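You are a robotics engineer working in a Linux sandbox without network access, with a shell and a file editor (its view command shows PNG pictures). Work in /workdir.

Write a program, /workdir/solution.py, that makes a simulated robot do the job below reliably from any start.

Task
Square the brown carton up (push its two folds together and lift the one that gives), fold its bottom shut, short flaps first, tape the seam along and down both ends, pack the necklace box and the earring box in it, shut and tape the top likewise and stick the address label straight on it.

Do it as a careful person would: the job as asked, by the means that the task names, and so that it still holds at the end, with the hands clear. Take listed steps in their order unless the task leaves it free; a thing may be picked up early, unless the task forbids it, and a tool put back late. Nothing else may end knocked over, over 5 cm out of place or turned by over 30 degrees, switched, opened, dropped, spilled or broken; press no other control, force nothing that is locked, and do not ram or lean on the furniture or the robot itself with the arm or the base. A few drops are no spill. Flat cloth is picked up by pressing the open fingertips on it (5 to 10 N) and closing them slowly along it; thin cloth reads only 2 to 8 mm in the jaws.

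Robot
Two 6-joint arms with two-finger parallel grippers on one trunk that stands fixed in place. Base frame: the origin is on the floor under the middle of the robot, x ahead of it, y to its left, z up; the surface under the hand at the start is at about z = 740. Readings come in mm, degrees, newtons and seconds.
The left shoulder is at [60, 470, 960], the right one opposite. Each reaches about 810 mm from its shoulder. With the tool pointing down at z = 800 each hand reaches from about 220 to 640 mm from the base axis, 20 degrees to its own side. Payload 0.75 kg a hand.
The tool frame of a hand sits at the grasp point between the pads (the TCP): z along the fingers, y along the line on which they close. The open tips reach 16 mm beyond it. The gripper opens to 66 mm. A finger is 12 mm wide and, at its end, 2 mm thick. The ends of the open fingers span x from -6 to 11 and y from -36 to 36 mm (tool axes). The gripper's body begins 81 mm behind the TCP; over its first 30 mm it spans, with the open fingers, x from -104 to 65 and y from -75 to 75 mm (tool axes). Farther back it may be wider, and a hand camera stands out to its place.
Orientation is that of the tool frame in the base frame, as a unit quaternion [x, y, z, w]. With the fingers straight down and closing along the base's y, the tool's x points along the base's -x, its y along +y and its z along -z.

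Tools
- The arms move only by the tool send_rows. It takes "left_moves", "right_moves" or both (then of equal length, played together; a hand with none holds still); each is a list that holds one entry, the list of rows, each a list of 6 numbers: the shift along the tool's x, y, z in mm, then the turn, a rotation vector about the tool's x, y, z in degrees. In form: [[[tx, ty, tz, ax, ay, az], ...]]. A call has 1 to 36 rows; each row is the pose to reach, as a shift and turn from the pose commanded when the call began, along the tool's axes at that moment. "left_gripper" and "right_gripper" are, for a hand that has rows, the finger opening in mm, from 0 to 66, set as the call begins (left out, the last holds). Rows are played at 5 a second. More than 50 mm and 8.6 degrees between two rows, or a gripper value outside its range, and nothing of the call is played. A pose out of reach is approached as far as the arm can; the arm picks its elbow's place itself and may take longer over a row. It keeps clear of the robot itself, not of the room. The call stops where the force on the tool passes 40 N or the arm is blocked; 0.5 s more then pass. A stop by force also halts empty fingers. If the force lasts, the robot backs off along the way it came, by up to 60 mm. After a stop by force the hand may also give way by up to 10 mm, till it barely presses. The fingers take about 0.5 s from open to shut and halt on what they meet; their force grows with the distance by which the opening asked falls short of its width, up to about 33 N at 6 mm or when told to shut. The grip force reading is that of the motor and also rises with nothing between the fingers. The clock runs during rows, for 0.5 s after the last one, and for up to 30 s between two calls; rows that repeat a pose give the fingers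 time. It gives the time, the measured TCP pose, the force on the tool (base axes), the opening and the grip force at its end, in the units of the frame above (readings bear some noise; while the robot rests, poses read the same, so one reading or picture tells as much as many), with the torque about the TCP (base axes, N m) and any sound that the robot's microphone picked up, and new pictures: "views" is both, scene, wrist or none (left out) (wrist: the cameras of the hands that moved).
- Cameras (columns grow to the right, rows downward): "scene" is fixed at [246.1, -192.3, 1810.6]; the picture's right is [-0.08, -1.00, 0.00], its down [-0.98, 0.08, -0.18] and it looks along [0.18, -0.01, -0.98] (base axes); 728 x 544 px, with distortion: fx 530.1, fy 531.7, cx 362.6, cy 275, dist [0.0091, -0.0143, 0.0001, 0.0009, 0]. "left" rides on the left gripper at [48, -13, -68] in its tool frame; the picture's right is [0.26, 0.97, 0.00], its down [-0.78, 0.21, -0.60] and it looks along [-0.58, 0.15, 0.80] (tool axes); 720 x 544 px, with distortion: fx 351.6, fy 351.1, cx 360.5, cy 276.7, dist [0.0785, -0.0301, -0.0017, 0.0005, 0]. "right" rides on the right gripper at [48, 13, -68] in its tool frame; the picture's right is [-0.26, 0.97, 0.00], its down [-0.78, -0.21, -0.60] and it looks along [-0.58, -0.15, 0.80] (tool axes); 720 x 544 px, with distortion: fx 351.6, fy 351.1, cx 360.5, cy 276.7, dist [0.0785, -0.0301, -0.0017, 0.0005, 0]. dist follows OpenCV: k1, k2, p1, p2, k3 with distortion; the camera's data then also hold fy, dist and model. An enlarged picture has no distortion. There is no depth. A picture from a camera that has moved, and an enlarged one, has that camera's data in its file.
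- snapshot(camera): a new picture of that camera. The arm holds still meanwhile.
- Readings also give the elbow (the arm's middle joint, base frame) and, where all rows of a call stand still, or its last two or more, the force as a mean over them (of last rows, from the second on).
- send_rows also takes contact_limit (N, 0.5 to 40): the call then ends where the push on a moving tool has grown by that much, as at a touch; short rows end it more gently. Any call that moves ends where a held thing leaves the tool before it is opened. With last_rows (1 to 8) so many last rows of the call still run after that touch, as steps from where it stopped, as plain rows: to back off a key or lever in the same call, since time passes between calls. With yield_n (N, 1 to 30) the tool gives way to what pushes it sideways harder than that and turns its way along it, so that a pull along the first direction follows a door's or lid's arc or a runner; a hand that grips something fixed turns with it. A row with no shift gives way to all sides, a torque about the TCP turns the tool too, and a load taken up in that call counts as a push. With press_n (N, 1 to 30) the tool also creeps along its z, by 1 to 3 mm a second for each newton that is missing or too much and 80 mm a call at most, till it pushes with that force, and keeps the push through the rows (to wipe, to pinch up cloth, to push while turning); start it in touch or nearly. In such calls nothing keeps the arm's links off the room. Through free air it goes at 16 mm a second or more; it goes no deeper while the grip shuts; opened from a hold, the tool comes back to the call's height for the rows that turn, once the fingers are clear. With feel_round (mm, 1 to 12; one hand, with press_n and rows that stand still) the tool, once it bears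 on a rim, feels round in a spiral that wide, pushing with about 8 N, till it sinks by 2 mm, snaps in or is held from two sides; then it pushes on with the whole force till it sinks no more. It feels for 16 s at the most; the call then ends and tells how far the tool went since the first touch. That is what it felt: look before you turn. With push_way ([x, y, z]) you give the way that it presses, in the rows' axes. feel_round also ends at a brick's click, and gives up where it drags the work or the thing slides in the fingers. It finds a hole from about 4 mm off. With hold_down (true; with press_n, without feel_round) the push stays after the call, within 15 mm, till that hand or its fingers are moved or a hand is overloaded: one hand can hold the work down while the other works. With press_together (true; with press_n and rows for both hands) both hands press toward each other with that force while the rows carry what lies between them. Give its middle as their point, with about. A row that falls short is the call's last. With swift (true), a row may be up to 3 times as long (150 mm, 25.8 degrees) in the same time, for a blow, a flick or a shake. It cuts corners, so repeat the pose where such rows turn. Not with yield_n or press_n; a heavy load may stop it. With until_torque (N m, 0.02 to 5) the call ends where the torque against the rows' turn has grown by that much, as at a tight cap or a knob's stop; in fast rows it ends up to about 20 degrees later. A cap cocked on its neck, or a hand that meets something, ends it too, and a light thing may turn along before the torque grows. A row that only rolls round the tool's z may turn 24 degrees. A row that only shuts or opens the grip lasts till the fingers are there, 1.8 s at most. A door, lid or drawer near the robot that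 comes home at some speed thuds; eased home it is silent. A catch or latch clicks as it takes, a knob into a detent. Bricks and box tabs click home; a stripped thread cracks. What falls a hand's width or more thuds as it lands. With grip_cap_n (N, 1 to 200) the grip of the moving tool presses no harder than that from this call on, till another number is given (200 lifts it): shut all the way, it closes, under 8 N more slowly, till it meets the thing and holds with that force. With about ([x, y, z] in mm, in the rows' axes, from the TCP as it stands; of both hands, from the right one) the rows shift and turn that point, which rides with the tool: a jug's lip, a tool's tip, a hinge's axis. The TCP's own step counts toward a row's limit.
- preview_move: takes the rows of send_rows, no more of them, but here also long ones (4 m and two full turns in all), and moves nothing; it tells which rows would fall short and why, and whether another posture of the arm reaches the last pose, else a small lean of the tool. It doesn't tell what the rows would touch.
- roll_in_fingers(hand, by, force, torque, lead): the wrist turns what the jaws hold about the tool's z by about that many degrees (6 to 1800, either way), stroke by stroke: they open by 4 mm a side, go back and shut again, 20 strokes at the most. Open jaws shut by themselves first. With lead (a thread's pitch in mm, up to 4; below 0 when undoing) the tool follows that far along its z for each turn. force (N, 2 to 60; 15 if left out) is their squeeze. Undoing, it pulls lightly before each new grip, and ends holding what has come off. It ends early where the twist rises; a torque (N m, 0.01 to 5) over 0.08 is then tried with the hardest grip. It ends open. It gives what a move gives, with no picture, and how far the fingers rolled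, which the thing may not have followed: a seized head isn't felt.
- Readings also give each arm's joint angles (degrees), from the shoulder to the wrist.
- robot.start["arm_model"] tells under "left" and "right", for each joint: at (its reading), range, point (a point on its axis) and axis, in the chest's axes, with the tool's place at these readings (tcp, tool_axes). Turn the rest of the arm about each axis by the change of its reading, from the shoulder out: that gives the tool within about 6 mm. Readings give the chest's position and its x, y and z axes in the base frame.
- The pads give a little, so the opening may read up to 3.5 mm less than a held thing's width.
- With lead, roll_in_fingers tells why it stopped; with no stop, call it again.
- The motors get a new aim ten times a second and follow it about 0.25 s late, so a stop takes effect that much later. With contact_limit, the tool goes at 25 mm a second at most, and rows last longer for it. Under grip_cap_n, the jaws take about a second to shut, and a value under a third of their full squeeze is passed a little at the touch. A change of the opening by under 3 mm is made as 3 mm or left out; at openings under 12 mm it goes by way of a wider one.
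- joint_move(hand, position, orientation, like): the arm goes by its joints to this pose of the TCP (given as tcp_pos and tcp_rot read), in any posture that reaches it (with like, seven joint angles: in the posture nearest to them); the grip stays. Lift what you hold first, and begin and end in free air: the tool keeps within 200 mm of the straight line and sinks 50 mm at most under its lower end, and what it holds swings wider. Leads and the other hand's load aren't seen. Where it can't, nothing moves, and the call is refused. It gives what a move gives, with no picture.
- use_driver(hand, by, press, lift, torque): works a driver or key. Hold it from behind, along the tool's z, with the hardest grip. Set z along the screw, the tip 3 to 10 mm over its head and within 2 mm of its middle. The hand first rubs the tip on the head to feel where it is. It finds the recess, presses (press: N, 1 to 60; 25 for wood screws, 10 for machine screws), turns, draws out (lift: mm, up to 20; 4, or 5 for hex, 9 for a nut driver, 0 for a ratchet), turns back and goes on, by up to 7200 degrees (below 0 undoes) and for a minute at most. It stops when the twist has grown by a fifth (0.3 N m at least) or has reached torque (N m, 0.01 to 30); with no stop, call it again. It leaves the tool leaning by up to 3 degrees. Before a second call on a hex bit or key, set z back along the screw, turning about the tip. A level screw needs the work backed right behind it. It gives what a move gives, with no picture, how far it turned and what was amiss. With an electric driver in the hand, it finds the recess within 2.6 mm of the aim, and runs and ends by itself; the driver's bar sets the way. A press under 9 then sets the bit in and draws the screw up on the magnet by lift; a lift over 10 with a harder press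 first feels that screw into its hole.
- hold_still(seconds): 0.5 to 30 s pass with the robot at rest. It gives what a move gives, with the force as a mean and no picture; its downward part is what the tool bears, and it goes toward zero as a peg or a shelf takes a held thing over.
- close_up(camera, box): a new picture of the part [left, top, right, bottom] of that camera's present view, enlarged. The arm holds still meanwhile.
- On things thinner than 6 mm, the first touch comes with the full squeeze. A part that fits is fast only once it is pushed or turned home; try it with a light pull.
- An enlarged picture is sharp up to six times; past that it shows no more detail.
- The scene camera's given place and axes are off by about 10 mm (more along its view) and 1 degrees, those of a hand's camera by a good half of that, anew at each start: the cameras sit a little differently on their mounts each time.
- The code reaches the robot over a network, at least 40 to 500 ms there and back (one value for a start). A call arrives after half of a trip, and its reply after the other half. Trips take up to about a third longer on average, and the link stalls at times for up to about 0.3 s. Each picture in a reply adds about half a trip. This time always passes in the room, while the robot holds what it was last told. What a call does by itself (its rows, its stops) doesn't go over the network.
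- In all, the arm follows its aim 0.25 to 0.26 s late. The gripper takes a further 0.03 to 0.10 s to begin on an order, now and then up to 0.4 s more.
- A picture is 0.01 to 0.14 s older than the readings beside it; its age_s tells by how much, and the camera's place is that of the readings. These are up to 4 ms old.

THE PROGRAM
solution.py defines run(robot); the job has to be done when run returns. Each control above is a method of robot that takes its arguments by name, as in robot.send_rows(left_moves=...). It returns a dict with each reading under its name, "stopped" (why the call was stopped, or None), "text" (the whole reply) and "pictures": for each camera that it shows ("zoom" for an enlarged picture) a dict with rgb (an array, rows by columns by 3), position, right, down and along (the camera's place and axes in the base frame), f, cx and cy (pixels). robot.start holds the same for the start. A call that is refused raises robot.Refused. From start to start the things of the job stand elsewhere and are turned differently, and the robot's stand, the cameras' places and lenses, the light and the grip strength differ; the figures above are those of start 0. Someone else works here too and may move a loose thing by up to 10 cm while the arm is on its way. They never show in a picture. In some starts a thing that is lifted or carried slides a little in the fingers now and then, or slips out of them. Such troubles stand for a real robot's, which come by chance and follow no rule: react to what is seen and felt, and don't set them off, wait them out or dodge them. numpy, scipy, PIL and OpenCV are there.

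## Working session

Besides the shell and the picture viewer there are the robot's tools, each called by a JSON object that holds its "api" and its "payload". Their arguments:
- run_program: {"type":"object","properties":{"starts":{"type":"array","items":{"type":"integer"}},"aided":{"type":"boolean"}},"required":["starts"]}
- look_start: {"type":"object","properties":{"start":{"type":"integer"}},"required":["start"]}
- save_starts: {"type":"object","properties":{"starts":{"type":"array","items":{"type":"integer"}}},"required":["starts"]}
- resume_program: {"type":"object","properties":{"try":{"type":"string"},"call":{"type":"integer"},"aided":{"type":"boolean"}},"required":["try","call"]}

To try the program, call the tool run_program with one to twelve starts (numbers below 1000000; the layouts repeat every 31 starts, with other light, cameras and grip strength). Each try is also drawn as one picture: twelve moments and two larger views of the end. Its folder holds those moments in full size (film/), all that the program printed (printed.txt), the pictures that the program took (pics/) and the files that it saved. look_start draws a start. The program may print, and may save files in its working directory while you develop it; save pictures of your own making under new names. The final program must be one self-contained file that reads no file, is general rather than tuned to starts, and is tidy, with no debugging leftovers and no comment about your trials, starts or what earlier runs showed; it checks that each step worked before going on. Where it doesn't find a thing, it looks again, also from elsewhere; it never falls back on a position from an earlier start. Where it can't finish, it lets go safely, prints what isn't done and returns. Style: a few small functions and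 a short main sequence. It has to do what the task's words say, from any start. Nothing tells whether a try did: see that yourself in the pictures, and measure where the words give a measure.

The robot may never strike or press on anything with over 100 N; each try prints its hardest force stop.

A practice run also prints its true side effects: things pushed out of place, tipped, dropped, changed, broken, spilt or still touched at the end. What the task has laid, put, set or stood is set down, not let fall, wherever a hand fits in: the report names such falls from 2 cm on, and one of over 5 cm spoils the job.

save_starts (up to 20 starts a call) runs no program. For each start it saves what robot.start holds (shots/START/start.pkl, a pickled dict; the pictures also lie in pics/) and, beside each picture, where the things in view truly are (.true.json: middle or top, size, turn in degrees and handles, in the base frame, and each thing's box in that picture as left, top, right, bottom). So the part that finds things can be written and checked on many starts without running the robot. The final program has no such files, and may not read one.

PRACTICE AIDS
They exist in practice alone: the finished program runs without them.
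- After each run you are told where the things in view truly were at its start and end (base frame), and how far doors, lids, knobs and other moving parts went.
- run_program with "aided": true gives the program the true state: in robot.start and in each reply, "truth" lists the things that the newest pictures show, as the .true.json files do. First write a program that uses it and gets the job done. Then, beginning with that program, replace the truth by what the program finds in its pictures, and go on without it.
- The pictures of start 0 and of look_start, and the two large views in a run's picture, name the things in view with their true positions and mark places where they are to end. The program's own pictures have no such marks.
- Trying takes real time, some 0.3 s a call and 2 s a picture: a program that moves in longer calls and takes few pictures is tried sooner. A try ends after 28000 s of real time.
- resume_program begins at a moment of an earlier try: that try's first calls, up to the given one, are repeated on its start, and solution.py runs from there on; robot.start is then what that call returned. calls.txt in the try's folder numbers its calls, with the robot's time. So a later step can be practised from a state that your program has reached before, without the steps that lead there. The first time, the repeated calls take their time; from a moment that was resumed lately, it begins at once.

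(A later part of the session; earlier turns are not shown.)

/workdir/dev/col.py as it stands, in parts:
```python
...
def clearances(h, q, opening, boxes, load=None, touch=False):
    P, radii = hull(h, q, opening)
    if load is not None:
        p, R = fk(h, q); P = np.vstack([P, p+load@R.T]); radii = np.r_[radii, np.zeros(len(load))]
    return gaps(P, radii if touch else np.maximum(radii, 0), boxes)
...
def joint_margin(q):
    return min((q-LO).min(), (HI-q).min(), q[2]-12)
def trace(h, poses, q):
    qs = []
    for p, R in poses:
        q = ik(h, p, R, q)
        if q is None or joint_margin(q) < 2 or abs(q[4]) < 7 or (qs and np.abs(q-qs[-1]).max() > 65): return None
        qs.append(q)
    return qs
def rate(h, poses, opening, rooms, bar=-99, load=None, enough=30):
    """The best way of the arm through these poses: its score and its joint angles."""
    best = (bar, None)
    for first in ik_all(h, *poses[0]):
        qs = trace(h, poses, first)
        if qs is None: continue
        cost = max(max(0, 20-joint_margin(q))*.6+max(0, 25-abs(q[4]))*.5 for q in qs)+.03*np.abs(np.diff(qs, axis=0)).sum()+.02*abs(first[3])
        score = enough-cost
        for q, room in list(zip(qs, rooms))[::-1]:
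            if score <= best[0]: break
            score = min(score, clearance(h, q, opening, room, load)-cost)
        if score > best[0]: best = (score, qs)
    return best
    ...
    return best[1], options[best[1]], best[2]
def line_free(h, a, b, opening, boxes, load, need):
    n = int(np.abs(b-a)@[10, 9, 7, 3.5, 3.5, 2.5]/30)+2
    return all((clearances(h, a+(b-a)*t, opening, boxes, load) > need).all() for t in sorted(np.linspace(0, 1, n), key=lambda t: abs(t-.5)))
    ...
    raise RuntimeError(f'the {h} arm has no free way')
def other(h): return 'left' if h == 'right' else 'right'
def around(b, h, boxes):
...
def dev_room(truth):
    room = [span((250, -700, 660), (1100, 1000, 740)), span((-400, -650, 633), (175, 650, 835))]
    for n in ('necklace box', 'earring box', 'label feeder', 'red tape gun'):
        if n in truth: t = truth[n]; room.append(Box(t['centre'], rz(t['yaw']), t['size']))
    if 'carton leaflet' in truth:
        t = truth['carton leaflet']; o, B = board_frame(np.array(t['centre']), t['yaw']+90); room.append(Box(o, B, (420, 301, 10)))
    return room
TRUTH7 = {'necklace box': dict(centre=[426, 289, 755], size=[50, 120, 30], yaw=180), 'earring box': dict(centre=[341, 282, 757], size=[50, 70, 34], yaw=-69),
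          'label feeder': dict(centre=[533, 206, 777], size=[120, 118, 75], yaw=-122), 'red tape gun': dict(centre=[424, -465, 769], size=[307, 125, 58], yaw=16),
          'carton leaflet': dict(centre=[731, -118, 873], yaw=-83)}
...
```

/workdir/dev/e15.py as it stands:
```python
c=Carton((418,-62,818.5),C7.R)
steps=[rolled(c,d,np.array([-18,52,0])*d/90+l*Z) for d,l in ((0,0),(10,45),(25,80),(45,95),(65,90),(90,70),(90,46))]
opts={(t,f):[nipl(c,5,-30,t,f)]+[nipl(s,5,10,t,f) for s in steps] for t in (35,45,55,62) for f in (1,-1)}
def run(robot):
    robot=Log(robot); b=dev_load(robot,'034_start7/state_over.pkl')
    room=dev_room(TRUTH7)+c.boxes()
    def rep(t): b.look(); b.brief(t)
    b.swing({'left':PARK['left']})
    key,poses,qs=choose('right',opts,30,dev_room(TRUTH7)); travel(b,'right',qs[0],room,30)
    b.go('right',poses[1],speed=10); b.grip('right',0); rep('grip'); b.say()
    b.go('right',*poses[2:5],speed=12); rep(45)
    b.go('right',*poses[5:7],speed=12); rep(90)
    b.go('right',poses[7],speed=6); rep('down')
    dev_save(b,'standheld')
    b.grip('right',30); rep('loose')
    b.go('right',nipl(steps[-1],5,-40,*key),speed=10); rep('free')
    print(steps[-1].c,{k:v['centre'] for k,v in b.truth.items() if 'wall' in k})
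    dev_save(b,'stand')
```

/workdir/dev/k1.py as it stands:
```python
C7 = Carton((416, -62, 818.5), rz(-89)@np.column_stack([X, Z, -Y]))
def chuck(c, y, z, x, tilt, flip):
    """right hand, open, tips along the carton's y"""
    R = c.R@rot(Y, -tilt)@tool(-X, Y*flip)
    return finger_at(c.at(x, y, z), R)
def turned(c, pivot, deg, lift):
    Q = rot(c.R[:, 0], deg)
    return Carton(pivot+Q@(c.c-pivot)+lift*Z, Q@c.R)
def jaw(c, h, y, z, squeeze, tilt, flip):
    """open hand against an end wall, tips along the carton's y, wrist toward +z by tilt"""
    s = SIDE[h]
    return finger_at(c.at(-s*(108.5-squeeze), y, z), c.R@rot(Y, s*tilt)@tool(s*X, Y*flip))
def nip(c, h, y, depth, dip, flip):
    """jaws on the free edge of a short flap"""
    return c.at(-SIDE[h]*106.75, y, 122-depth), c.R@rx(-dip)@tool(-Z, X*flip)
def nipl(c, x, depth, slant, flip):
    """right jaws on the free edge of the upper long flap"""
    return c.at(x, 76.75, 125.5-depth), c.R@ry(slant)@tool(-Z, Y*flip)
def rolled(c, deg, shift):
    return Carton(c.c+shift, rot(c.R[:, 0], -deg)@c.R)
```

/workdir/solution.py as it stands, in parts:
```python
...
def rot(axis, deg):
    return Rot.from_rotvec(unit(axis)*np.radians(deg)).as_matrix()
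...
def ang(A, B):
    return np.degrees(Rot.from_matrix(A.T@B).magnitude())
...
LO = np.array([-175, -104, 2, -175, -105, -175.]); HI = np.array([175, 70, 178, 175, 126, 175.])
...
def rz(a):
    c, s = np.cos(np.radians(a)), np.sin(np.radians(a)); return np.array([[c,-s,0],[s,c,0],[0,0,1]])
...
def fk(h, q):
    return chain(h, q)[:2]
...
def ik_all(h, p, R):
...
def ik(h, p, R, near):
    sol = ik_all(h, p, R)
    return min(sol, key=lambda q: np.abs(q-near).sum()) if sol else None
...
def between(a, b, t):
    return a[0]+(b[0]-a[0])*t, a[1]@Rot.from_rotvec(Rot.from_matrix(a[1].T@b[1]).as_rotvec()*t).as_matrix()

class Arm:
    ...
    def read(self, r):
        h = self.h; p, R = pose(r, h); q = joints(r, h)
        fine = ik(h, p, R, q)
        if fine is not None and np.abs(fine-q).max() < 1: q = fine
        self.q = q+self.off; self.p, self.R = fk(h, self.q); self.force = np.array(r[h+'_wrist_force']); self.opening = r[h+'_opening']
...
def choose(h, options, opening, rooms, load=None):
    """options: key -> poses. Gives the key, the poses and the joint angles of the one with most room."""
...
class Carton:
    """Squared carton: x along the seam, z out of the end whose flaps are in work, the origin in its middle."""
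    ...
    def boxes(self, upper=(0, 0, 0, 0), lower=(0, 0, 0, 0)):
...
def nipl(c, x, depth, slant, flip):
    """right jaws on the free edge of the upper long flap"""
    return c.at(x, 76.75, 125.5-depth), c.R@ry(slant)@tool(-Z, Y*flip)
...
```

```bash
cd /workdir; python3 - <<'E'
s=open('dev/col.py').read()
a=s.index('def trace'); e=s.index('def rate')
s=s[:a]+'''def trace(h, poses, q):
    qs = []
    for last, pose_ in zip(poses[:1]+poses, poses):
        parts = 1+int(ang(last[1], pose_[1])/15)
        for k in range(parts):
            new = ik(h, *(pose_ if k == parts-1 else between(last, pose_, (k+1)/parts)), q)
            if new is None or joint_margin(new) < 2 or new[4]*np.sign(q[4]) < 12 or np.abs(new-q).max() > 60: return None
            q = new
        qs.append(q)
    return qs
'''+s[e:]
open('dev/col.py','w').write(s)
E
./mk k1 e15; python3 - <<'E'
exec(open('/workdir/solution.py').read())
for t in (45,55,62,70):
  for x in (5,50):
    ps=[nipl(c,x,-30,t,1)]+[nipl(s,x,10,t,1) for s in steps]
    print(t,x,[ (lambda q:(int(q[3]),int(q[4])))(ik_all('right',*p)[0]) for p in ps], [ (round(r[0]),) for r in [rate('right',[nipl(c,x,-30,t,f)]+[nipl(s,x,10,t,f) for s in steps],30,[dev_room(TRUTH7)]*9) for f in (1,-1)]])
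E
```

```text
45 5 [(-149, 79), (-157, 77), (-155, 52), (-149, 22), (19, 10), (32, 35), (40, 62), (41, 59)] [(-99,), (-99,)]
45 50 [(-152, 85), (-162, 83), (-162, 55), (-162, 21), (42, 11), (38, 36), (42, 61), (44, 58)] [(-99,), (-99,)]
55 5 [(-166, 80), (-174, 77), (-176, 53), (170, 25), (87, 15), (57, 34), (54, 56), (57, 54)] [(-99,), (-11,)]
55 50 [(-171, 87), (179, 83), (176, 57), (159, 28), (89, 20), (62, 37), (57, 57), (59, 55)] [(-99,), (-8,)]
62 5 [(-179, 80), (172, 77), (168, 55), (151, 32), (101, 25), (74, 36), (66, 54), (68, 52)] [(-99,), (2,)]
62 50 [(174, 87), (166, 83), (161, 59), (143, 36), (100, 30), (76, 41), (68, 56), (70, 55)] [(-99,), (1,)]
70 5 [(165, 80), (158, 77), (153, 59), (137, 41), (107, 36), (88, 42), (79, 54), (81, 53)] [(-1,), (8,)]
70 50 [(159, 86), (151, 82), (146, 63), (131, 46), (105, 41), (88, 47), (80, 58), (82, 57)] [(3,), (8,)]
```

```bash
cd /workdir; cat >> dev/k1.py <<'E'
def tipping(c, shift, swirl):
    return [Carton(c.c+shift*d/90+l*Z, rz(swirl*np.sin(np.radians(2*d)))@rot(c.R[:, 0], -d)@c.R) for d, l in ((0,0),(10,45),(25,80),(45,95),(65,90),(90,70),(90,46))]
E
python3 - <<'E'
s=open('/workdir/dev/e15.py').read()
a=s.index('steps=['); e=s.index('def run')
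s=s[:a]+'''shift=np.array([-18,52,0.])
opts={(x,t,f,w):[nipl(c,x,-30,t,f)]+[nipl(s,x,10,t,f) for s in tipping(c,shift,w)] for x in (10,35,60) for t in (42,50,58) for f in (1,-1) for w in (0,15,30)}
rooms=[dev_room(TRUTH7)+c.boxes()]*2+[dev_room(TRUTH7)]*6
'''+s[e:]
s=s.replace("choose('right',opts,30,dev_room(TRUTH7));","choose('right',opts,30,rooms); steps=tipping(c,shift,0);").replace("nipl(steps[-1],5,-40,*key)","nipl(steps[-1],key[0],-40,*key[1:3])")
open('/workdir/dev/e15.py','w').write(s)
E
./mk k1 e15; python3 - <<'E'
exec(open('/workdir/solution.py').read())
r=sorted(((round(rate('right',p,30,rooms)[0]),k) for k,p in opts.items()),reverse=True); print(r[:8])
E
```

```text
[(-12, (35, 50, -1, 30)), (-13, (35, 50, -1, 15)), (-15, (35, 58, -1, 30)), (-16, (35, 58, -1, 15)), (-17, (60, 58, -1, 30)), (-17, (60, 58, -1, 15)), (-17, (60, 50, -1, 30)), (-18, (60, 58, -1, 0))]
```

{"api": "resume_program", "payload": {"try": "034_start7", "call": 87, "aided": true}}

```text
start 7: the program crashed; ended at 224 s after 1 calls; force stops 0; side effects: none; picture: runs/044_start7/film.png
truly, at the start (base frame, mm): brown carton middle [415.0, -60.0, 742.0], turned -89.0 degrees; necklace box middle [366.0, 119.0, 755.0], turned -120.0 degrees; brown carton inside top [371.0, -61.0, 818.0], turned -89.0 degrees; earring box middle [341.0, 282.0, 757.0], turned -69.0 degrees; address label middle [501.0, 226.0, 815.0], turned -122.0 degrees; label feeder middle [533.0, 206.0, 777.0], turned -122.0 degrees; brown carton left bottom flap middle [330.0, -32.0, 748.0], turned to 0.0 degrees (shut 90.0, open 0.0); brown carton front bottom flap middle [327.0, -62.0, 742.0], turned to 0.0 degrees (shut 90.0, open 0.0); brown carton left wall middle [415.0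, -30.0, 748.0], turned to 2.0 degrees (shut 90.0, open 0.0); brown carton back bottom flap middle [330.0, -212.0, 751.0], turned to 0.0 degrees (shut 90.0, open 0.0); brown carton back wall middle [419.0, -210.0, 751.0], turned to 178.0 degrees (shut 90.0, open 0.0); brown carton left top flap middle [500.0, -28.0, 748.0], turned to 0.0 degrees (shut 90.0, open 0.0); brown carton front top flap middle [504.0, -58.0, 742.0], turned to 0.0 degrees (shut 90.0, open 0.0); brown carton back top flap middle [508.0, -208.0, 751.0], turned to 0.0 degrees (shut 90.0, open 0.0); duster middle [336.0, 502.0, 760.0], its own corners [[322.0, 521.0, 741.0], [285.0, 430.0, 746.0], [390.0, 440.0, 741.0], [392.0, 612.0, 741.0]], 18% lying open
truly, at the end (base frame, mm): brown carton middle [418.0, -62.0, 742.0], turned -89.0 degrees; necklace box middle [426.0, 289.0, 755.0], turned 180.0 degrees; earring box middle [341.0, 282.0, 757.0], turned -69.0 degrees; address label middle [501.0, 226.0, 815.0], turned -122.0 degrees; brown carton back wall middle [417.0, -56.0, 895.0], turned to 88.0 degrees (shut 90.0, open 0.0); brown carton back bottom flap middle [329.0, -59.0, 895.0], turned to 0.0 degrees (shut 90.0, open 0.0); brown carton right wall middle [420.0, -166.0, 819.0], turned to 92.0 degrees (shut 90.0, open 0.0); brown carton back top flap middle [506.0, -54.0, 895.0], turned to 0.0 degrees (shut 90.0, open 0.0); brown carton right bottom flap middle [335.0, -168.0, 819.0], turned to -0.0 degrees (shut 90.0, open 0.0); brown carton right top flap middle [505.0, -164.0, 819.0], turned to -0.0 degrees (shut 90.0, open 0.0); brown carton left wall middle [415.0, 48.0, 819.0], turned to 92.0 degrees (shut 90.0, open 0.0); brown carton left bottom flap middle [330.0, 46.0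, 819.0], turned to 0.0 degrees (shut 90.0, open 0.0); brown carton front bottom flap middle [329.0, -64.0, 742.0], turned to 0.1 degrees (shut 90.0, open 0.0); brown carton left top flap middle [500.0, 49.0, 819.0], turned to 1.3 degrees (shut 90.0, open 0.0); duster middle [336.0, 502.0, 760.0], its own corners [[322.0, 521.0, 741.0], [285.0, 430.0, 746.0], [390.0, 440.0, 741.0], [392.0, 612.0, 741.0]], 18% lying open; silver dip jar middle [385.0, 650.0, 770.0], turned -90.0 degrees
truly, parts that move: brown carton left bottom flap turns from 90 (shut) to 0 (open) degrees: 0 at the start, 0 to 0 on the way, 0 at the end; brown carton front bottom flap turns from 90 (shut) to 0 (open) degrees: 0 at the start, 0 to 0.1 on the way, 0.1 at the end; brown carton left wall turns from 90 (shut) to 0 (open) degrees: 2 at the start, 2 to 92 on the way, 92 at the end; brown carton back bottom flap turns from 90 (shut) to 0 (open) degrees: 0 at the start, 0 to 0 on the way, 0 at the end; brown carton back wall turns from 90 (shut) to 0 (open) degrees: 178 at the start, 88 to 178 on the way, 88 at the end; brown carton left top flap turns from 90 (shut) to 0 (open) degrees: 0 at the start, 0 to 1.3 on the way, 1.3 at the end; brown carton front top flap turns from 90 (shut) to 0 (open) degrees: 0 at the start, 0 to 0 on the way, 0 at the end; brown carton back top flap turns from 90 (shut) to 0 (open) degrees: 0 at the start, 0 to 0 on the way, 0 at the end
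   choose right [35 50 -1 30] score -12 [ 70.  29. 145.  19. -84. -92.] [  33.   32.   72. -129.  -56.  100.]
Traceback (most recent call last):
  File "solution.py", line 525, in run
    key,poses,qs=choose('right',opts,30,rooms); steps=tipping(c,shift,0); travel(b,'right',qs[0],room,30)
                                                                          ~~~~~~^^^^^^^^^^^^^^^^^^^^^^^^^
  File "solution.py", line 452, in travel
    for via in route(h, a.goal, q, max(a.opening, grip or 0), around(b, h, boxes), load):
               ~~~~~^^^^^^^^^^^^^^^^^^^^^^^^^^^^^^^^^^^^^^^^^^^^^^^^^^^^^^^^^^^^^^^^^^^^
  File "solution.py", line 445, in route
    raise RuntimeError(f'the {h} arm has no free way')
RuntimeError: the right arm has no free way
```

```bash
cd /workdir; python3 - <<'E'
s=open('dev/col.py').read()
a=s.index('def line_free'); e=s.index('def other(')
s=s[:a]+'''SWEEP = np.array([10, 9, 7, 3.5, 3.5, 2.5])
def route(h, a, b, opening, boxes, load=None):
    """Joint angles to pass on a free way from a to b."""
    ends = [(q, clearances(h, q, opening, boxes, load)-3) for q in (a, b)]
    def free(u, v):
        for t in sorted(np.linspace(0, 1, int(np.abs(v-u)@SWEEP/30)+2)[1:], key=lambda t: abs(t-.6)):
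            q = u+(v-u)*t; need = np.minimum(25, np.minimum(*(gap+np.abs(q-end)@SWEEP*.04 for end, gap in ends)))
            if (clearances(h, q, opening, boxes, load) < need).any(): return False
        return True
    def raised(q, dz):
        p, R = fk(h, q); up = ik(h, p+dz*Z, R, q)
        return up if up is not None and joint_margin(up) > 2 and np.abs(up-q).max() < 60 else np.clip(q-[0, dz/8, 0, 0, 0, 0], LO+2, HI-2)
    for via in [[]]+[[raised(q, dz) for q in qs] for dz in (60, 130, 220) for qs in ((a,), (b,), (a, b))]:
        if all(free(u, v) for u, v in zip([a]+via, via+[b])): return via+[b]
    rng = np.random.default_rng(0); trees = [[a]], [[b]]
    nearest = lambda tree, q: min(tree, key=lambda way: np.abs(way[-1]-q)@SWEEP)
    for k in range(1500):
        aim = np.clip(a+(b-a)*rng.random()+rng.normal(size=6)*[25, 25, 25, 40, 35, 40]-[0, 15, 0, 0, 0, 0], LO+3, HI-3)
        way = nearest(trees[k % 2], aim); step = aim-way[-1]
        q = way[-1]+step*min(1, rng.choice([60, 200, 500])/(np.abs(step)@SWEEP))
        if not free(way[-1], q): continue
        trees[k % 2].append(way+[q]); rest = nearest(trees[1-k % 2], q)
        if free(q, rest[-1]):
            way = (way+[q]+rest[::-1])[::1-2*(k % 2)]; short = []
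            while len(way) > 1:
                way = way[next(i for i in range(len(way)-1, 0, -1) if i == 1 or free(way[0], way[i])):]; short.append(way[0])
            return short
    raise RuntimeError(f'the {h} arm has no free way')
'''+s[e:]
s=s.replace("    for via in route(h, a.goal, q, max(a.opening, grip or 0), around","    for via in route(h, a.goal, q, a.opening if grip is None else grip, around")
open('dev/col.py','w').write(s)
E
./mk k1 e15; python3 - <<'E'
exec(open('/workdir/solution.py').read())
st,rest,_=pickle.load(open('runs/034_start7/state_over.pkl','rb')); a=st['right']['goal']
key,poses,qs=choose('right',opts,30,rooms); t=time.time()
print(clearances('right',qs[0],30,rooms[0]))
print(route('right',a,qs[0],30,rooms[0]),time.time()-t)
E
```

```text
   choose right [35 50 -1 30] score -12 [ 70.  29. 145.  19. -84. -92.] [  33.   32.   72. -129.  -56.  100.]
[ 82.9   6.2 357.6 351.6 332.5 205.5 388.3  99.4  32.2 196.   88.8  18.4 189.3 159.  129.3 228.4 158.5 100.9 232. ]Traceback (most recent call last):
  File "<stdin>", line 5, in <module>
  File "<string>", line 457, in route
RuntimeError: the right arm has no free way
```

{"api": "resume_program", "payload": {"try": "034_start7", "call": 87, "aided": true}}

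```text
start 7: the program crashed; ended at 224 s after 1 calls; force stops 0; side effects: none; picture: runs/045_start7/film.png
truly, at the start (base frame, mm): brown carton middle [415.0, -60.0, 742.0], turned -89.0 degrees; necklace box middle [366.0, 119.0, 755.0], turned -120.0 degrees; brown carton inside top [371.0, -61.0, 818.0], turned -89.0 degrees; earring box middle [341.0, 282.0, 757.0], turned -69.0 degrees; address label middle [501.0, 226.0, 815.0], turned -122.0 degrees; label feeder middle [533.0, 206.0, 777.0], turned -122.0 degrees; brown carton left bottom flap middle [330.0, -32.0, 748.0], turned to 0.0 degrees (shut 90.0, open 0.0); brown carton front bottom flap middle [327.0, -62.0, 742.0], turned to 0.0 degrees (shut 90.0, open 0.0); brown carton left wall middle [415.0, -30.0, 748.0], turned to 2.0 degrees (shut 90.0, open 0.0); brown carton back bottom flap middle [330.0, -212.0, 751.0], turned to 0.0 degrees (shut 90.0, open 0.0); brown carton back wall middle [419.0, -210.0, 751.0], turned to 178.0 degrees (shut 90.0, open 0.0); brown carton left top flap middle [500.0, -28.0, 748.0], turned to 0.0 degrees (shut 90.0, open 0.0); brown carton front top flap middle [504.0, -58.0, 742.0], turned to 0.0 degrees (shut 90.0, open 0.0); brown carton back top flap middle [508.0, -208.0, 751.0], turned to 0.0 degrees (shut 90.0, open 0.0); duster middle [336.0, 502.0, 760.0], its own corners [[322.0, 521.0, 741.0], [285.0, 430.0, 746.0], [390.0, 440.0, 741.0], [392.0, 612.0, 741.0]], 18% lying open
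truly, at the end (base frame, mm): brown carton middle [418.0, -62.0, 742.0], turned -89.0 degrees; necklace box middle [426.0, 289.0, 755.0], turned 180.0 degrees; earring box middle [341.0, 282.0, 757.0], turned -69.0 degrees; address label middle [501.0, 226.0, 815.0], turned -122.0 degrees; brown carton back wall middle [417.0, -56.0, 895.0], turned to 88.0 degrees (shut 90.0, open 0.0); brown carton back bottom flap middle [329.0, -59.0, 895.0], turned to 0.0 degrees (shut 90.0, open 0.0); brown carton right wall middle [420.0, -166.0, 819.0], turned to 92.0 degrees (shut 90.0, open 0.0); brown carton back top flap middle [506.0, -54.0, 895.0], turned to 0.0 degrees (shut 90.0, open 0.0); brown carton right bottom flap middle [335.0, -168.0, 819.0], turned to -0.0 degrees (shut 90.0, open 0.0); brown carton right top flap middle [505.0, -164.0, 819.0], turned to -0.0 degrees (shut 90.0, open 0.0); brown carton left wall middle [415.0, 48.0, 819.0], turned to 92.0 degrees (shut 90.0, open 0.0); brown carton left bottom flap middle [330.0, 46.0, 819.0], turned to 0.0 degrees (shut 90.0, open 0.0); brown carton front bottom flap middle [329.0, -64.0, 742.0], turned to 0.1 degrees (shut 90.0, open 0.0); brown carton left top flap middle [500.0, 49.0, 819.0], turned to 1.3 degrees (shut 90.0, open 0.0); duster middle [336.0, 502.0, 760.0], its own corners [[322.0, 521.0, 741.0], [285.0, 430.0, 746.0], [390.0, 440.0, 741.0], [392.0, 612.0, 741.0]], 18% lying open; silver dip jar middle [385.0, 650.0, 770.0], turned -90.0 degrees
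truly, parts that move: brown carton left bottom flap turns from 90 (shut) to 0 (open) degrees: 0 at the start, 0 to 0 on the way, 0 at the end; brown carton front bottom flap turns from 90 (shut) to 0 (open) degrees: 0 at the start, 0 to 0.1 on the way, 0.1 at the end; brown carton left wall turns from 90 (shut) to 0 (open) degrees: 2 at the start, 2 to 92 on the way, 92 at the end; brown carton back bottom flap turns from 90 (shut) to 0 (open) degrees: 0 at the start, 0 to 0 on the way, 0 at the end; brown carton back wall turns from 90 (shut) to 0 (open) degrees: 178 at the start, 88 to 178 on the way, 88 at the end; brown carton left top flap turns from 90 (shut) to 0 (open) degrees: 0 at the start, 0 to 1.3 on the way, 1.3 at the end; brown carton front top flap turns from 90 (shut) to 0 (open) degrees: 0 at the start, 0 to 0 on the way, 0 at the end; brown carton back top flap turns from 90 (shut) to 0 (open) degrees: 0 at the start, 0 to 0 on the way, 0 at the end
   choose right [35 50 -1 30] score -12 [ 70.  29. 145.  19. -84. -92.] [  33.   32.   72. -129.  -56.  100.]
Traceback (most recent call last):
  File "solution.py", line 537, in run
    key,poses,qs=choose('right',opts,30,rooms); steps=tipping(c,shift,0); travel(b,'right',qs[0],room,30)
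                                                                          ~~~~~~^^^^^^^^^^^^^^^^^^^^^^^^^
  File "solution.py", line 464, in travel
    for via in route(h, a.goal, q, a.opening if grip is None else grip, around(b, h, boxes), load):
               ~~~~~^^^^^^^^^^^^^^^^^^^^^^^^^^^^^^^^^^^^^^^^^^^^^^^^^^^^^^^^^^^^^^^^^^^^^^^^^^^^^^
  File "solution.py", line 457, in route
    raise RuntimeError(f'the {h} arm has no free way')
RuntimeError: the right arm has no free way
```

```bash
cd /workdir; ls dev; cat mk; cat dev/lib0.py dev/vis0.py dev/lib1.py
```

```text
cal1.py
cal2.py
cal3.py
calib.py
col.py
e1.py
e10.py
e11.py
e12.py
e13.py
e14.py
e15.py
e16.py
e17.py
e2.py
e3.py
e4.py
e5.py
e6.py
e7.py
e8.py
e9.py
id.py
id2.py
k1.py
lay.py
leaf.png
lib0.py
lib1.py
t_cal.py
tools.py
vis0.py
#!/bin/sh
cd /workdir; cat dev/lib0.py dev/vis0.py dev/lib1.py dev/calib.py dev/col.py $(for f in "$@"; do echo dev/$f.py; done) > solution.py; python3 -m py_compile solution.py
import json, time, pickle
import numpy as np
import cv2
from scipy.spatial.transform import Rotation as Rot, Slerp

def unit(v):
    v = np.asarray(v, float); return v/np.linalg.norm(v)
def rot(axis, deg):
    return Rot.from_rotvec(unit(axis)*np.radians(deg)).as_matrix()
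def tool(z, y):
    z = unit(z); y = unit(np.asarray(y, float)-z*np.dot(y, z))
    return np.column_stack([np.cross(y, z), y, z])
def ang(A, B):
    return np.degrees(Rot.from_matrix(A.T@B).magnitude())
def pose(r, h):
    return np.array(r[h+'_tcp_pos']), Rot.from_quat(r[h+'_tcp_rot']).as_matrix()
DOWN = tool([0,0,-1],[0,1,0])
np.set_printoptions(precision=1, suppress=True, linewidth=200)

SIDE = {'left': 1, 'right': -1}
UPPER, FORE, HAND = 305.9, 300.0, 199.8
LO = np.array([-175, -104, 2, -175, -105, -175.]); HI = np.array([175, 70, 178, 175, 126, 175.])
FLANGE = np.array([[0,0,1],[0,1,0],[-1,0,0.]])
def rx(a):
    c, s = np.cos(np.radians(a)), np.sin(np.radians(a)); return np.array([[1,0,0],[0,c,-s],[0,s,c]])
def ry(a):
    c, s = np.cos(np.radians(a)), np.sin(np.radians(a)); return np.array([[c,0,s],[0,1,0],[-s,0,c]])
def rz(a):
    c, s = np.cos(np.radians(a)), np.sin(np.radians(a)); return np.array([[c,-s,0],[s,c,0],[0,0,1]])
def chain(h, q):
    s = SIDE[h]
    base = np.array([60, 470*s, 960.]); A = rz(-s*q[0])
    elbow = base + A@ry(q[1]-78.75)@[UPPER,0,0]
    F = A@ry(q[1]+q[2]-90); wrist = elbow + F[:,0]*FORE
    G = F@rx(-s*q[3]); H = G@ry(q[4]); R = H@rx(-s*q[5])@FLANGE
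    p = wrist + R[:,2]*HAND
    axes = np.array([[0,0,-s], A[:,1], A[:,1], -s*F[:,0], G[:,1], -s*R[:,2]])
    pts = np.array([base, base, elbow, wrist, wrist, wrist])
    return p, R, axes, pts
def fk(h, q):
    return chain(h, q)[:2]
def jac(h, q):
    p, R, axes, pts = chain(h, q)
    return np.vstack([np.cross(axes, p-pts).T/1000, axes.T])
def ik_all(h, p, R):
    s = SIDE[h]
    w = np.asarray(p, float) - R[:,2]*HAND - [60, 470*s, 960]
    d = np.linalg.norm(w)
    if d > UPPER+FORE-0.5 or d < 20: return []
    az = np.degrees(np.arctan2(w[1], w[0])); el = np.degrees(np.arcsin(w[2]/d))
    e1 = el + np.degrees(np.arccos((UPPER**2+d*d-FORE**2)/(2*UPPER*d)))
    e2 = el - np.degrees(np.arccos((FORE**2+d*d-UPPER**2)/(2*FORE*d)))
    q2 = 78.75-e1; q3 = 90-q2-e2
    M = (rz(az)@ry(-e2)).T@R@FLANGE.T
    b = np.degrees(np.arccos(np.clip(M[0,0], -1, 1)))
    a = np.degrees(np.arctan2(M[1,0], -M[2,0])); c = np.degrees(np.arctan2(M[0,1], M[0,2]))
    wrap = lambda v: (v+180) % 360-180
    return [np.array([-s*az, q2, q3, wrap(-s*(a+k)), m*b, wrap(-s*(c+k))]) for k, m in ((0, 1), (180, -1))]
def ik(h, p, R, near):
    sol = ik_all(h, p, R)
    return min(sol, key=lambda q: np.abs(q-near).sum()) if sol else None
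def joints(r, h):
    return np.delete(np.array(r[h+'_joint angles'], float), 2)

class Log:
    def __init__(self, robot):
        self.robot = robot; self.start = robot.start; self.Refused = robot.Refused; self.calls = []
    def __getattr__(self, name):
        def f(**kw):
            r = getattr(self.robot, name)(**kw)
            self.calls.append((name, kw, {k: v for k, v in r.items() if k != 'pictures'}))
            extra={k: v for k, v in r.items() if not k.startswith(('stopped', 'left', 'right', 'chest')) and k not in ('stops so far', 'taken', 't', 'text', 'pictures', 'truth', 'stopped')}
            if extra: print('  EXTRA', r.get('t'), name, str(extra)[:300])
            return r
        return f
    def save(self, extra=None):
        pickle.dump((self.calls, extra), open('log.pkl', 'wb'))
def cam_of(pic):
    return np.array(pic['position'],float), np.column_stack([pic['right'],pic['down'],pic['along']])
def intr(pic):
    K=np.array([[pic['f'],0,pic['cx']],[0,pic.get('fy',pic['f']),pic['cy']],[0,0,1.]])
    return K,np.array(pic.get('dist',np.zeros(5)),float)
def ortho(C):
    u,_,v=np.linalg.svd(C); return u@v
def proj(pic,P,cam=None):
    c,C=cam or pic.get('cam') or cam_of(pic); K,d=intr(pic)
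    X=(np.asarray(P,float)-c)@C; x=X[...,0]/X[...,2]; y=X[...,1]/X[...,2]; r2=x*x+y*y
    g=1+d[0]*r2+d[1]*r2*r2+d[4]*r2**3
    xd=x*g+2*d[2]*x*y+d[3]*(r2+2*x*x); yd=y*g+d[2]*(r2+2*y*y)+2*d[3]*x*y
    out=np.stack([xd*K[0,0]+K[0,2],yd*K[1,1]+K[1,2]],-1)
    out[(X[...,2]<1)|(r2>2.5)]=-1e4
    return out
def rays(pic,uv,cam=None):
    c,C=cam or pic.get('cam') or cam_of(pic); K,d=intr(pic)
    n=cv2.undistortPoints(np.asarray(uv,float).reshape(-1,1,2),K,d).reshape(-1,2)
    return np.column_stack([n,np.ones(len(n))])@C.T
def onplane(pic,uv,z,cam=None):
    c,C=cam or pic.get('cam') or cam_of(pic); r=rays(pic,uv,cam); return c+r*((z-c[2])/r[:,2])[:,None]
import re
SAG = np.array([0, -.22, -.11, -.67, -.66, 0]); FRIC = np.array([.17, .49, .12, .14, .17, .15]); LOADF = np.array([0, .09, .09, 0, 0, 0])
def gravity(h, q):
    p, R, ax, pts = chain(h, q)
    ms = [(.8, (pts[1]+pts[2])/2, 1), (.3, pts[2]*.7+pts[3]*.3, 2), (.4, pts[2]*.2+pts[3]*.8, 3), (.15, pts[3]+R[:,2]*50, 4), (.55, p-R[:,2]*105-R[:,0]*10, 5)]
    t = np.zeros(6)
    for m, x, l in ms:
        t[:l+1] += m*.00981*np.einsum('ij,ij->i', np.cross(x-pts[:l+1], [0,0,-1]), ax[:l+1])
    return t
def lag(h, q, way):
    g = gravity(h, q)
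    return SAG*g + way*(FRIC+LOADF*np.abs(g))
def quat(R): return Rot.from_matrix(R).as_quat().tolist()
def between(a, b, t):
    return a[0]+(b[0]-a[0])*t, a[1]@Rot.from_rotvec(Rot.from_matrix(a[1].T@b[1]).as_rotvec()*t).as_matrix()

class Arm:
    def __init__(self, h):
        self.h = h; self.off = np.zeros(6); self.mount = np.zeros(6); self.cmd = None
        self.bias = np.zeros(6); self.way = np.zeros(6)
    def read(self, r):
        h = self.h; p, R = pose(r, h); q = joints(r, h)
        fine = ik(h, p, R, q)
        if fine is not None and np.abs(fine-q).max() < 1: q = fine
        self.q = q+self.off; self.p, self.R = fk(h, self.q); self.force = np.array(r[h+'_wrist_force']); self.opening = r[h+'_opening']
    def set_offsets(self, off, mount):
        self.q = self.q+off-self.off; self.goal = self.goal+off-self.off; self.off, self.mount = off, mount
        self.p, self.R = fk(self.h, self.q); self.aim = fk(self.h, self.goal)
    def order(self, q):
        step = q-self.goal
        self.way = np.clip(self.way+step/.15, -1, 1); self.goal = q
        self.aim = fk(self.h, q)
        return fk(self.h, q-self.off+lag(self.h, q, self.way)+self.bias)

class Bot:
    def __init__(self, robot):
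        self.robot = robot; self.arms = {h: Arm(h) for h in SIDE}; self.L = self.arms['left']; self.R = self.arms['right']
        self.scene_error = np.zeros(6); self.took(robot.start)
    def took(self, r):
        self.r = r
        if 'truth' in r: self.truth = {t['name'].replace('brown carton ', ''): t for t in r['truth']}
        if 'left_tcp_pos' in r:
            for a in self.arms.values(): a.read(r)
            self.t = r['t']
        return r
    def jump(self, h, p, R, near=None):
        a = self.arms[h]; q = ik(h, p, R, a.q if near is None else near)
        a.goal = a.q; a.bias[:] = 0; cmd = a.order(q)
        r = self.took(self.robot.joint_move(hand=h, position=cmd[0].tolist(), orientation=quat(cmd[1]), like=np.insert(q-a.off, 2, 0).tolist()))
        a.cmd = cmd
        if r['stopped']: print('STOP jump', r['stopped'])
    def play(self, cmds, grip={}, **kw):
        rows = {h: [self.arms[h].cmd] for h in cmds}
        for step in zip(*cmds.values()):
            n = int(max(max(np.linalg.norm(c[0]-rows[h][-1][0])/48, ang(c[1], rows[h][-1][1])/8.2) for h, c in zip(cmds, step)))+1
            for h, c in zip(cmds, step): rows[h] += [between(rows[h][-1], c, (i+1)/n) for i in range(n)]
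        cmds = {h: c[1:] for h, c in rows.items()}
        n = len(next(iter(cmds.values())))
        for i in range(0, n, 36):
            args = dict(kw)
            for h, c in cmds.items():
                p0, R0 = self.arms[h].cmd
                args[h+'_moves'] = [[np.append(R0.T@(p-p0), np.degrees(Rot.from_matrix(R0.T@R).as_rotvec())).tolist() for p, R in c[i:i+36]]]
                if h in grip: args[h+'_gripper'] = grip[h]
            r = self.took(self.robot.send_rows(**args))
            for h, c in cmds.items(): self.arms[h].cmd = c[i:i+36][-1]
            if r['stopped'] or 'short' in r['text']:
                print('STOP', r['t'], str(r['stopped'])[:70], [l for l in r['text'].split('\n') if 'short' in l])
            if r['stopped']:
                for h in cmds: self.jump(h, self.arms[h].p, self.arms[h].R)
                return False
        return True
    def follow(self, paths, grip={}, speed=20, turn=5, **kw):
        """paths: hand -> list of true poses (equal lengths)"""
        dense = {h: [] for h in paths}; last = {h: self.arms[h].aim for h in paths}
        for k in range(len(next(iter(paths.values())))):
            n = max(max(np.linalg.norm(np.asarray(w[k][0])-last[h][0])/speed, ang(w[k][1], last[h][1])/turn) for h, w in paths.items())
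            n = max(1, int(np.ceil(n)))
            for h, w in paths.items():
                nxt = (np.asarray(w[k][0], float), w[k][1])
                dense[h] += [between(last[h], nxt, (i+1)/n) for i in range(n)]; last[h] = nxt
        cmds = {}
        for h, w in dense.items():
            a = self.arms[h]; cmds[h] = []
            for p, R in w:
                q = ik(h, p, R, a.goal)
                if q is None or (q < LO).any() or (q > HI).any(): raise RuntimeError(f'{h} cannot reach {p} {q}')
                cmds[h].append(a.order(q))
        return self.play(cmds, grip, **kw)
    def swing(self, goals, grip={}):
        n = 1
        for h, q in goals.items():
            poses = [fk(h, g) for g in np.linspace(self.arms[h].goal, q, 13)]
            n = max(n, *(12*max(np.linalg.norm(u[0]-v[0])/34, ang(u[1], v[1])/6.5) for u, v in zip(poses, poses[1:])))
        steps = np.linspace(0, 1, int(n)+2)[1:].tolist()+[1]
        starts = {h: self.arms[h].goal for h in goals}
        return self.play({h: [self.arms[h].order(starts[h]+(q-starts[h])*t) for t in steps] for h, q in goals.items()}, grip)
    def view(self, cam='scene', box=None):
        h = None if cam == 'scene' else cam
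        v = dict(self.look(cam, box), hand=h, q=h and self.arms[h].q-self.arms[h].off)
        v['grey'] = cv2.cvtColor(v['rgb'], cv2.COLOR_RGB2GRAY)
        v['cam'] = true_cam(v, self.arms[h].off, self.arms[h].mount) if h else true_cam(v, None, self.scene_error)
        return v
    def go(self, h, *poses, grip=None, **kw):
        return self.follow({h: list(poses)}, {} if grip is None else {h: grip}, **kw)
    def grip(self, h, w, **kw):
        return self.play({h: [self.arms[h].cmd]*2}, {h: w}, **kw)
    def settle(self, *hands, tol=1.2, tries=3):
        for _ in range(tries):
            cmds = {}
            for h in hands:
                a = self.arms[h]; e = a.goal-a.q
                if np.linalg.norm(a.aim[0]-a.p) < tol and np.abs(e).max() < .6: continue
                big = np.abs(e) > .06
                a.bias += np.where(big & (e*a.way > 0), e*.9, 0); a.way = np.where(big, np.sign(e), a.way)
                cmds[h] = [a.order(a.goal)]*2
            if not cmds: return
            self.play(cmds)
    def look(self, cam='scene', box=None):
        r = self.took(self.robot.snapshot(camera=cam) if box is None else self.robot.close_up(camera=cam, box=[int(v) for v in box]))
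        return r['pictures'][cam if box is None else 'zoom']
    def say(self, tag=''):
        s = f'{self.t:.0f}s {tag}:'
        for a in self.arms.values():
            if a.cmd is not None: s += f' {a.h[0].upper()}{a.p.round().astype(int)} e{a.p-a.aim[0]} F{a.force.round().astype(int)}' + (f' o{a.opening}' if 0 < a.opening < 66 else '')
        print(re.sub(' +', ' ', s))
    def state(self, tag=''):
        t = self.truth; c = t.get('brown carton')
        s = f'   [{tag}] ' + (f"front {c['centre']} yaw {c['yaw']} tilt {c['tilt']} " if c else '')
        s += ' '.join(f"{''.join(w[0] for w in k.split())}={v['now']:.0f}" for k, v in sorted(t.items()) if 'now' in v)
        print(s)
    def brief(self, tag=''):
        t = self.truth; c = t.get('brown carton')
        s = f'{self.t:.0f}s {tag}: ' + (f"{[round(v) for v in c['centre']]} y{c['yaw']:.0f} t{c['tilt']} " if c else '')
        s += ' '.join(f"{''.join(w[0] for w in k.split())}={v['now']:.0f}" for k, v in sorted(t.items()) if 'now' in v and abs(v['now']) > 1.5 and k not in ('back wall', 'right wall'))
        for a in self.arms.values(): s += f' {a.h[0].upper()}e{(a.p-a.aim[0]).round().astype(int)}'
        print(re.sub(' +', ' ', s))
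def dev_save(b, name, **extra):
    st = {h: {k: v for k, v in vars(a).items()} for h, a in b.arms.items()}
    pickle.dump((st, {k: v for k, v in vars(b).items() if k not in ('robot', 'arms', 'L', 'R', 'r')}, extra), open(f'state_{name}.pkl', 'wb'))
    print('SAVED', name, 'after call', len(b.robot.calls), 't', b.t)
def dev_load(robot, path):
    b = Bot(robot); st, rest, extra = pickle.load(open('/workdir/runs/'+path, 'rb'))
    for h, a in b.arms.items(): vars(a).update(st[h])
    vars(b).update(rest)
    return b
def lean(toward, deg, y):
    """tool whose fingers point down and, by deg, along the level direction toward"""
    return tool(unit(toward)*np.sin(np.radians(deg))-np.array([0,0,np.cos(np.radians(deg))]), y)
def tip(p, R):
    return np.asarray(p, float)-R@[2.5, 0, 16], R
X, Y, Z = np.eye(3)
```

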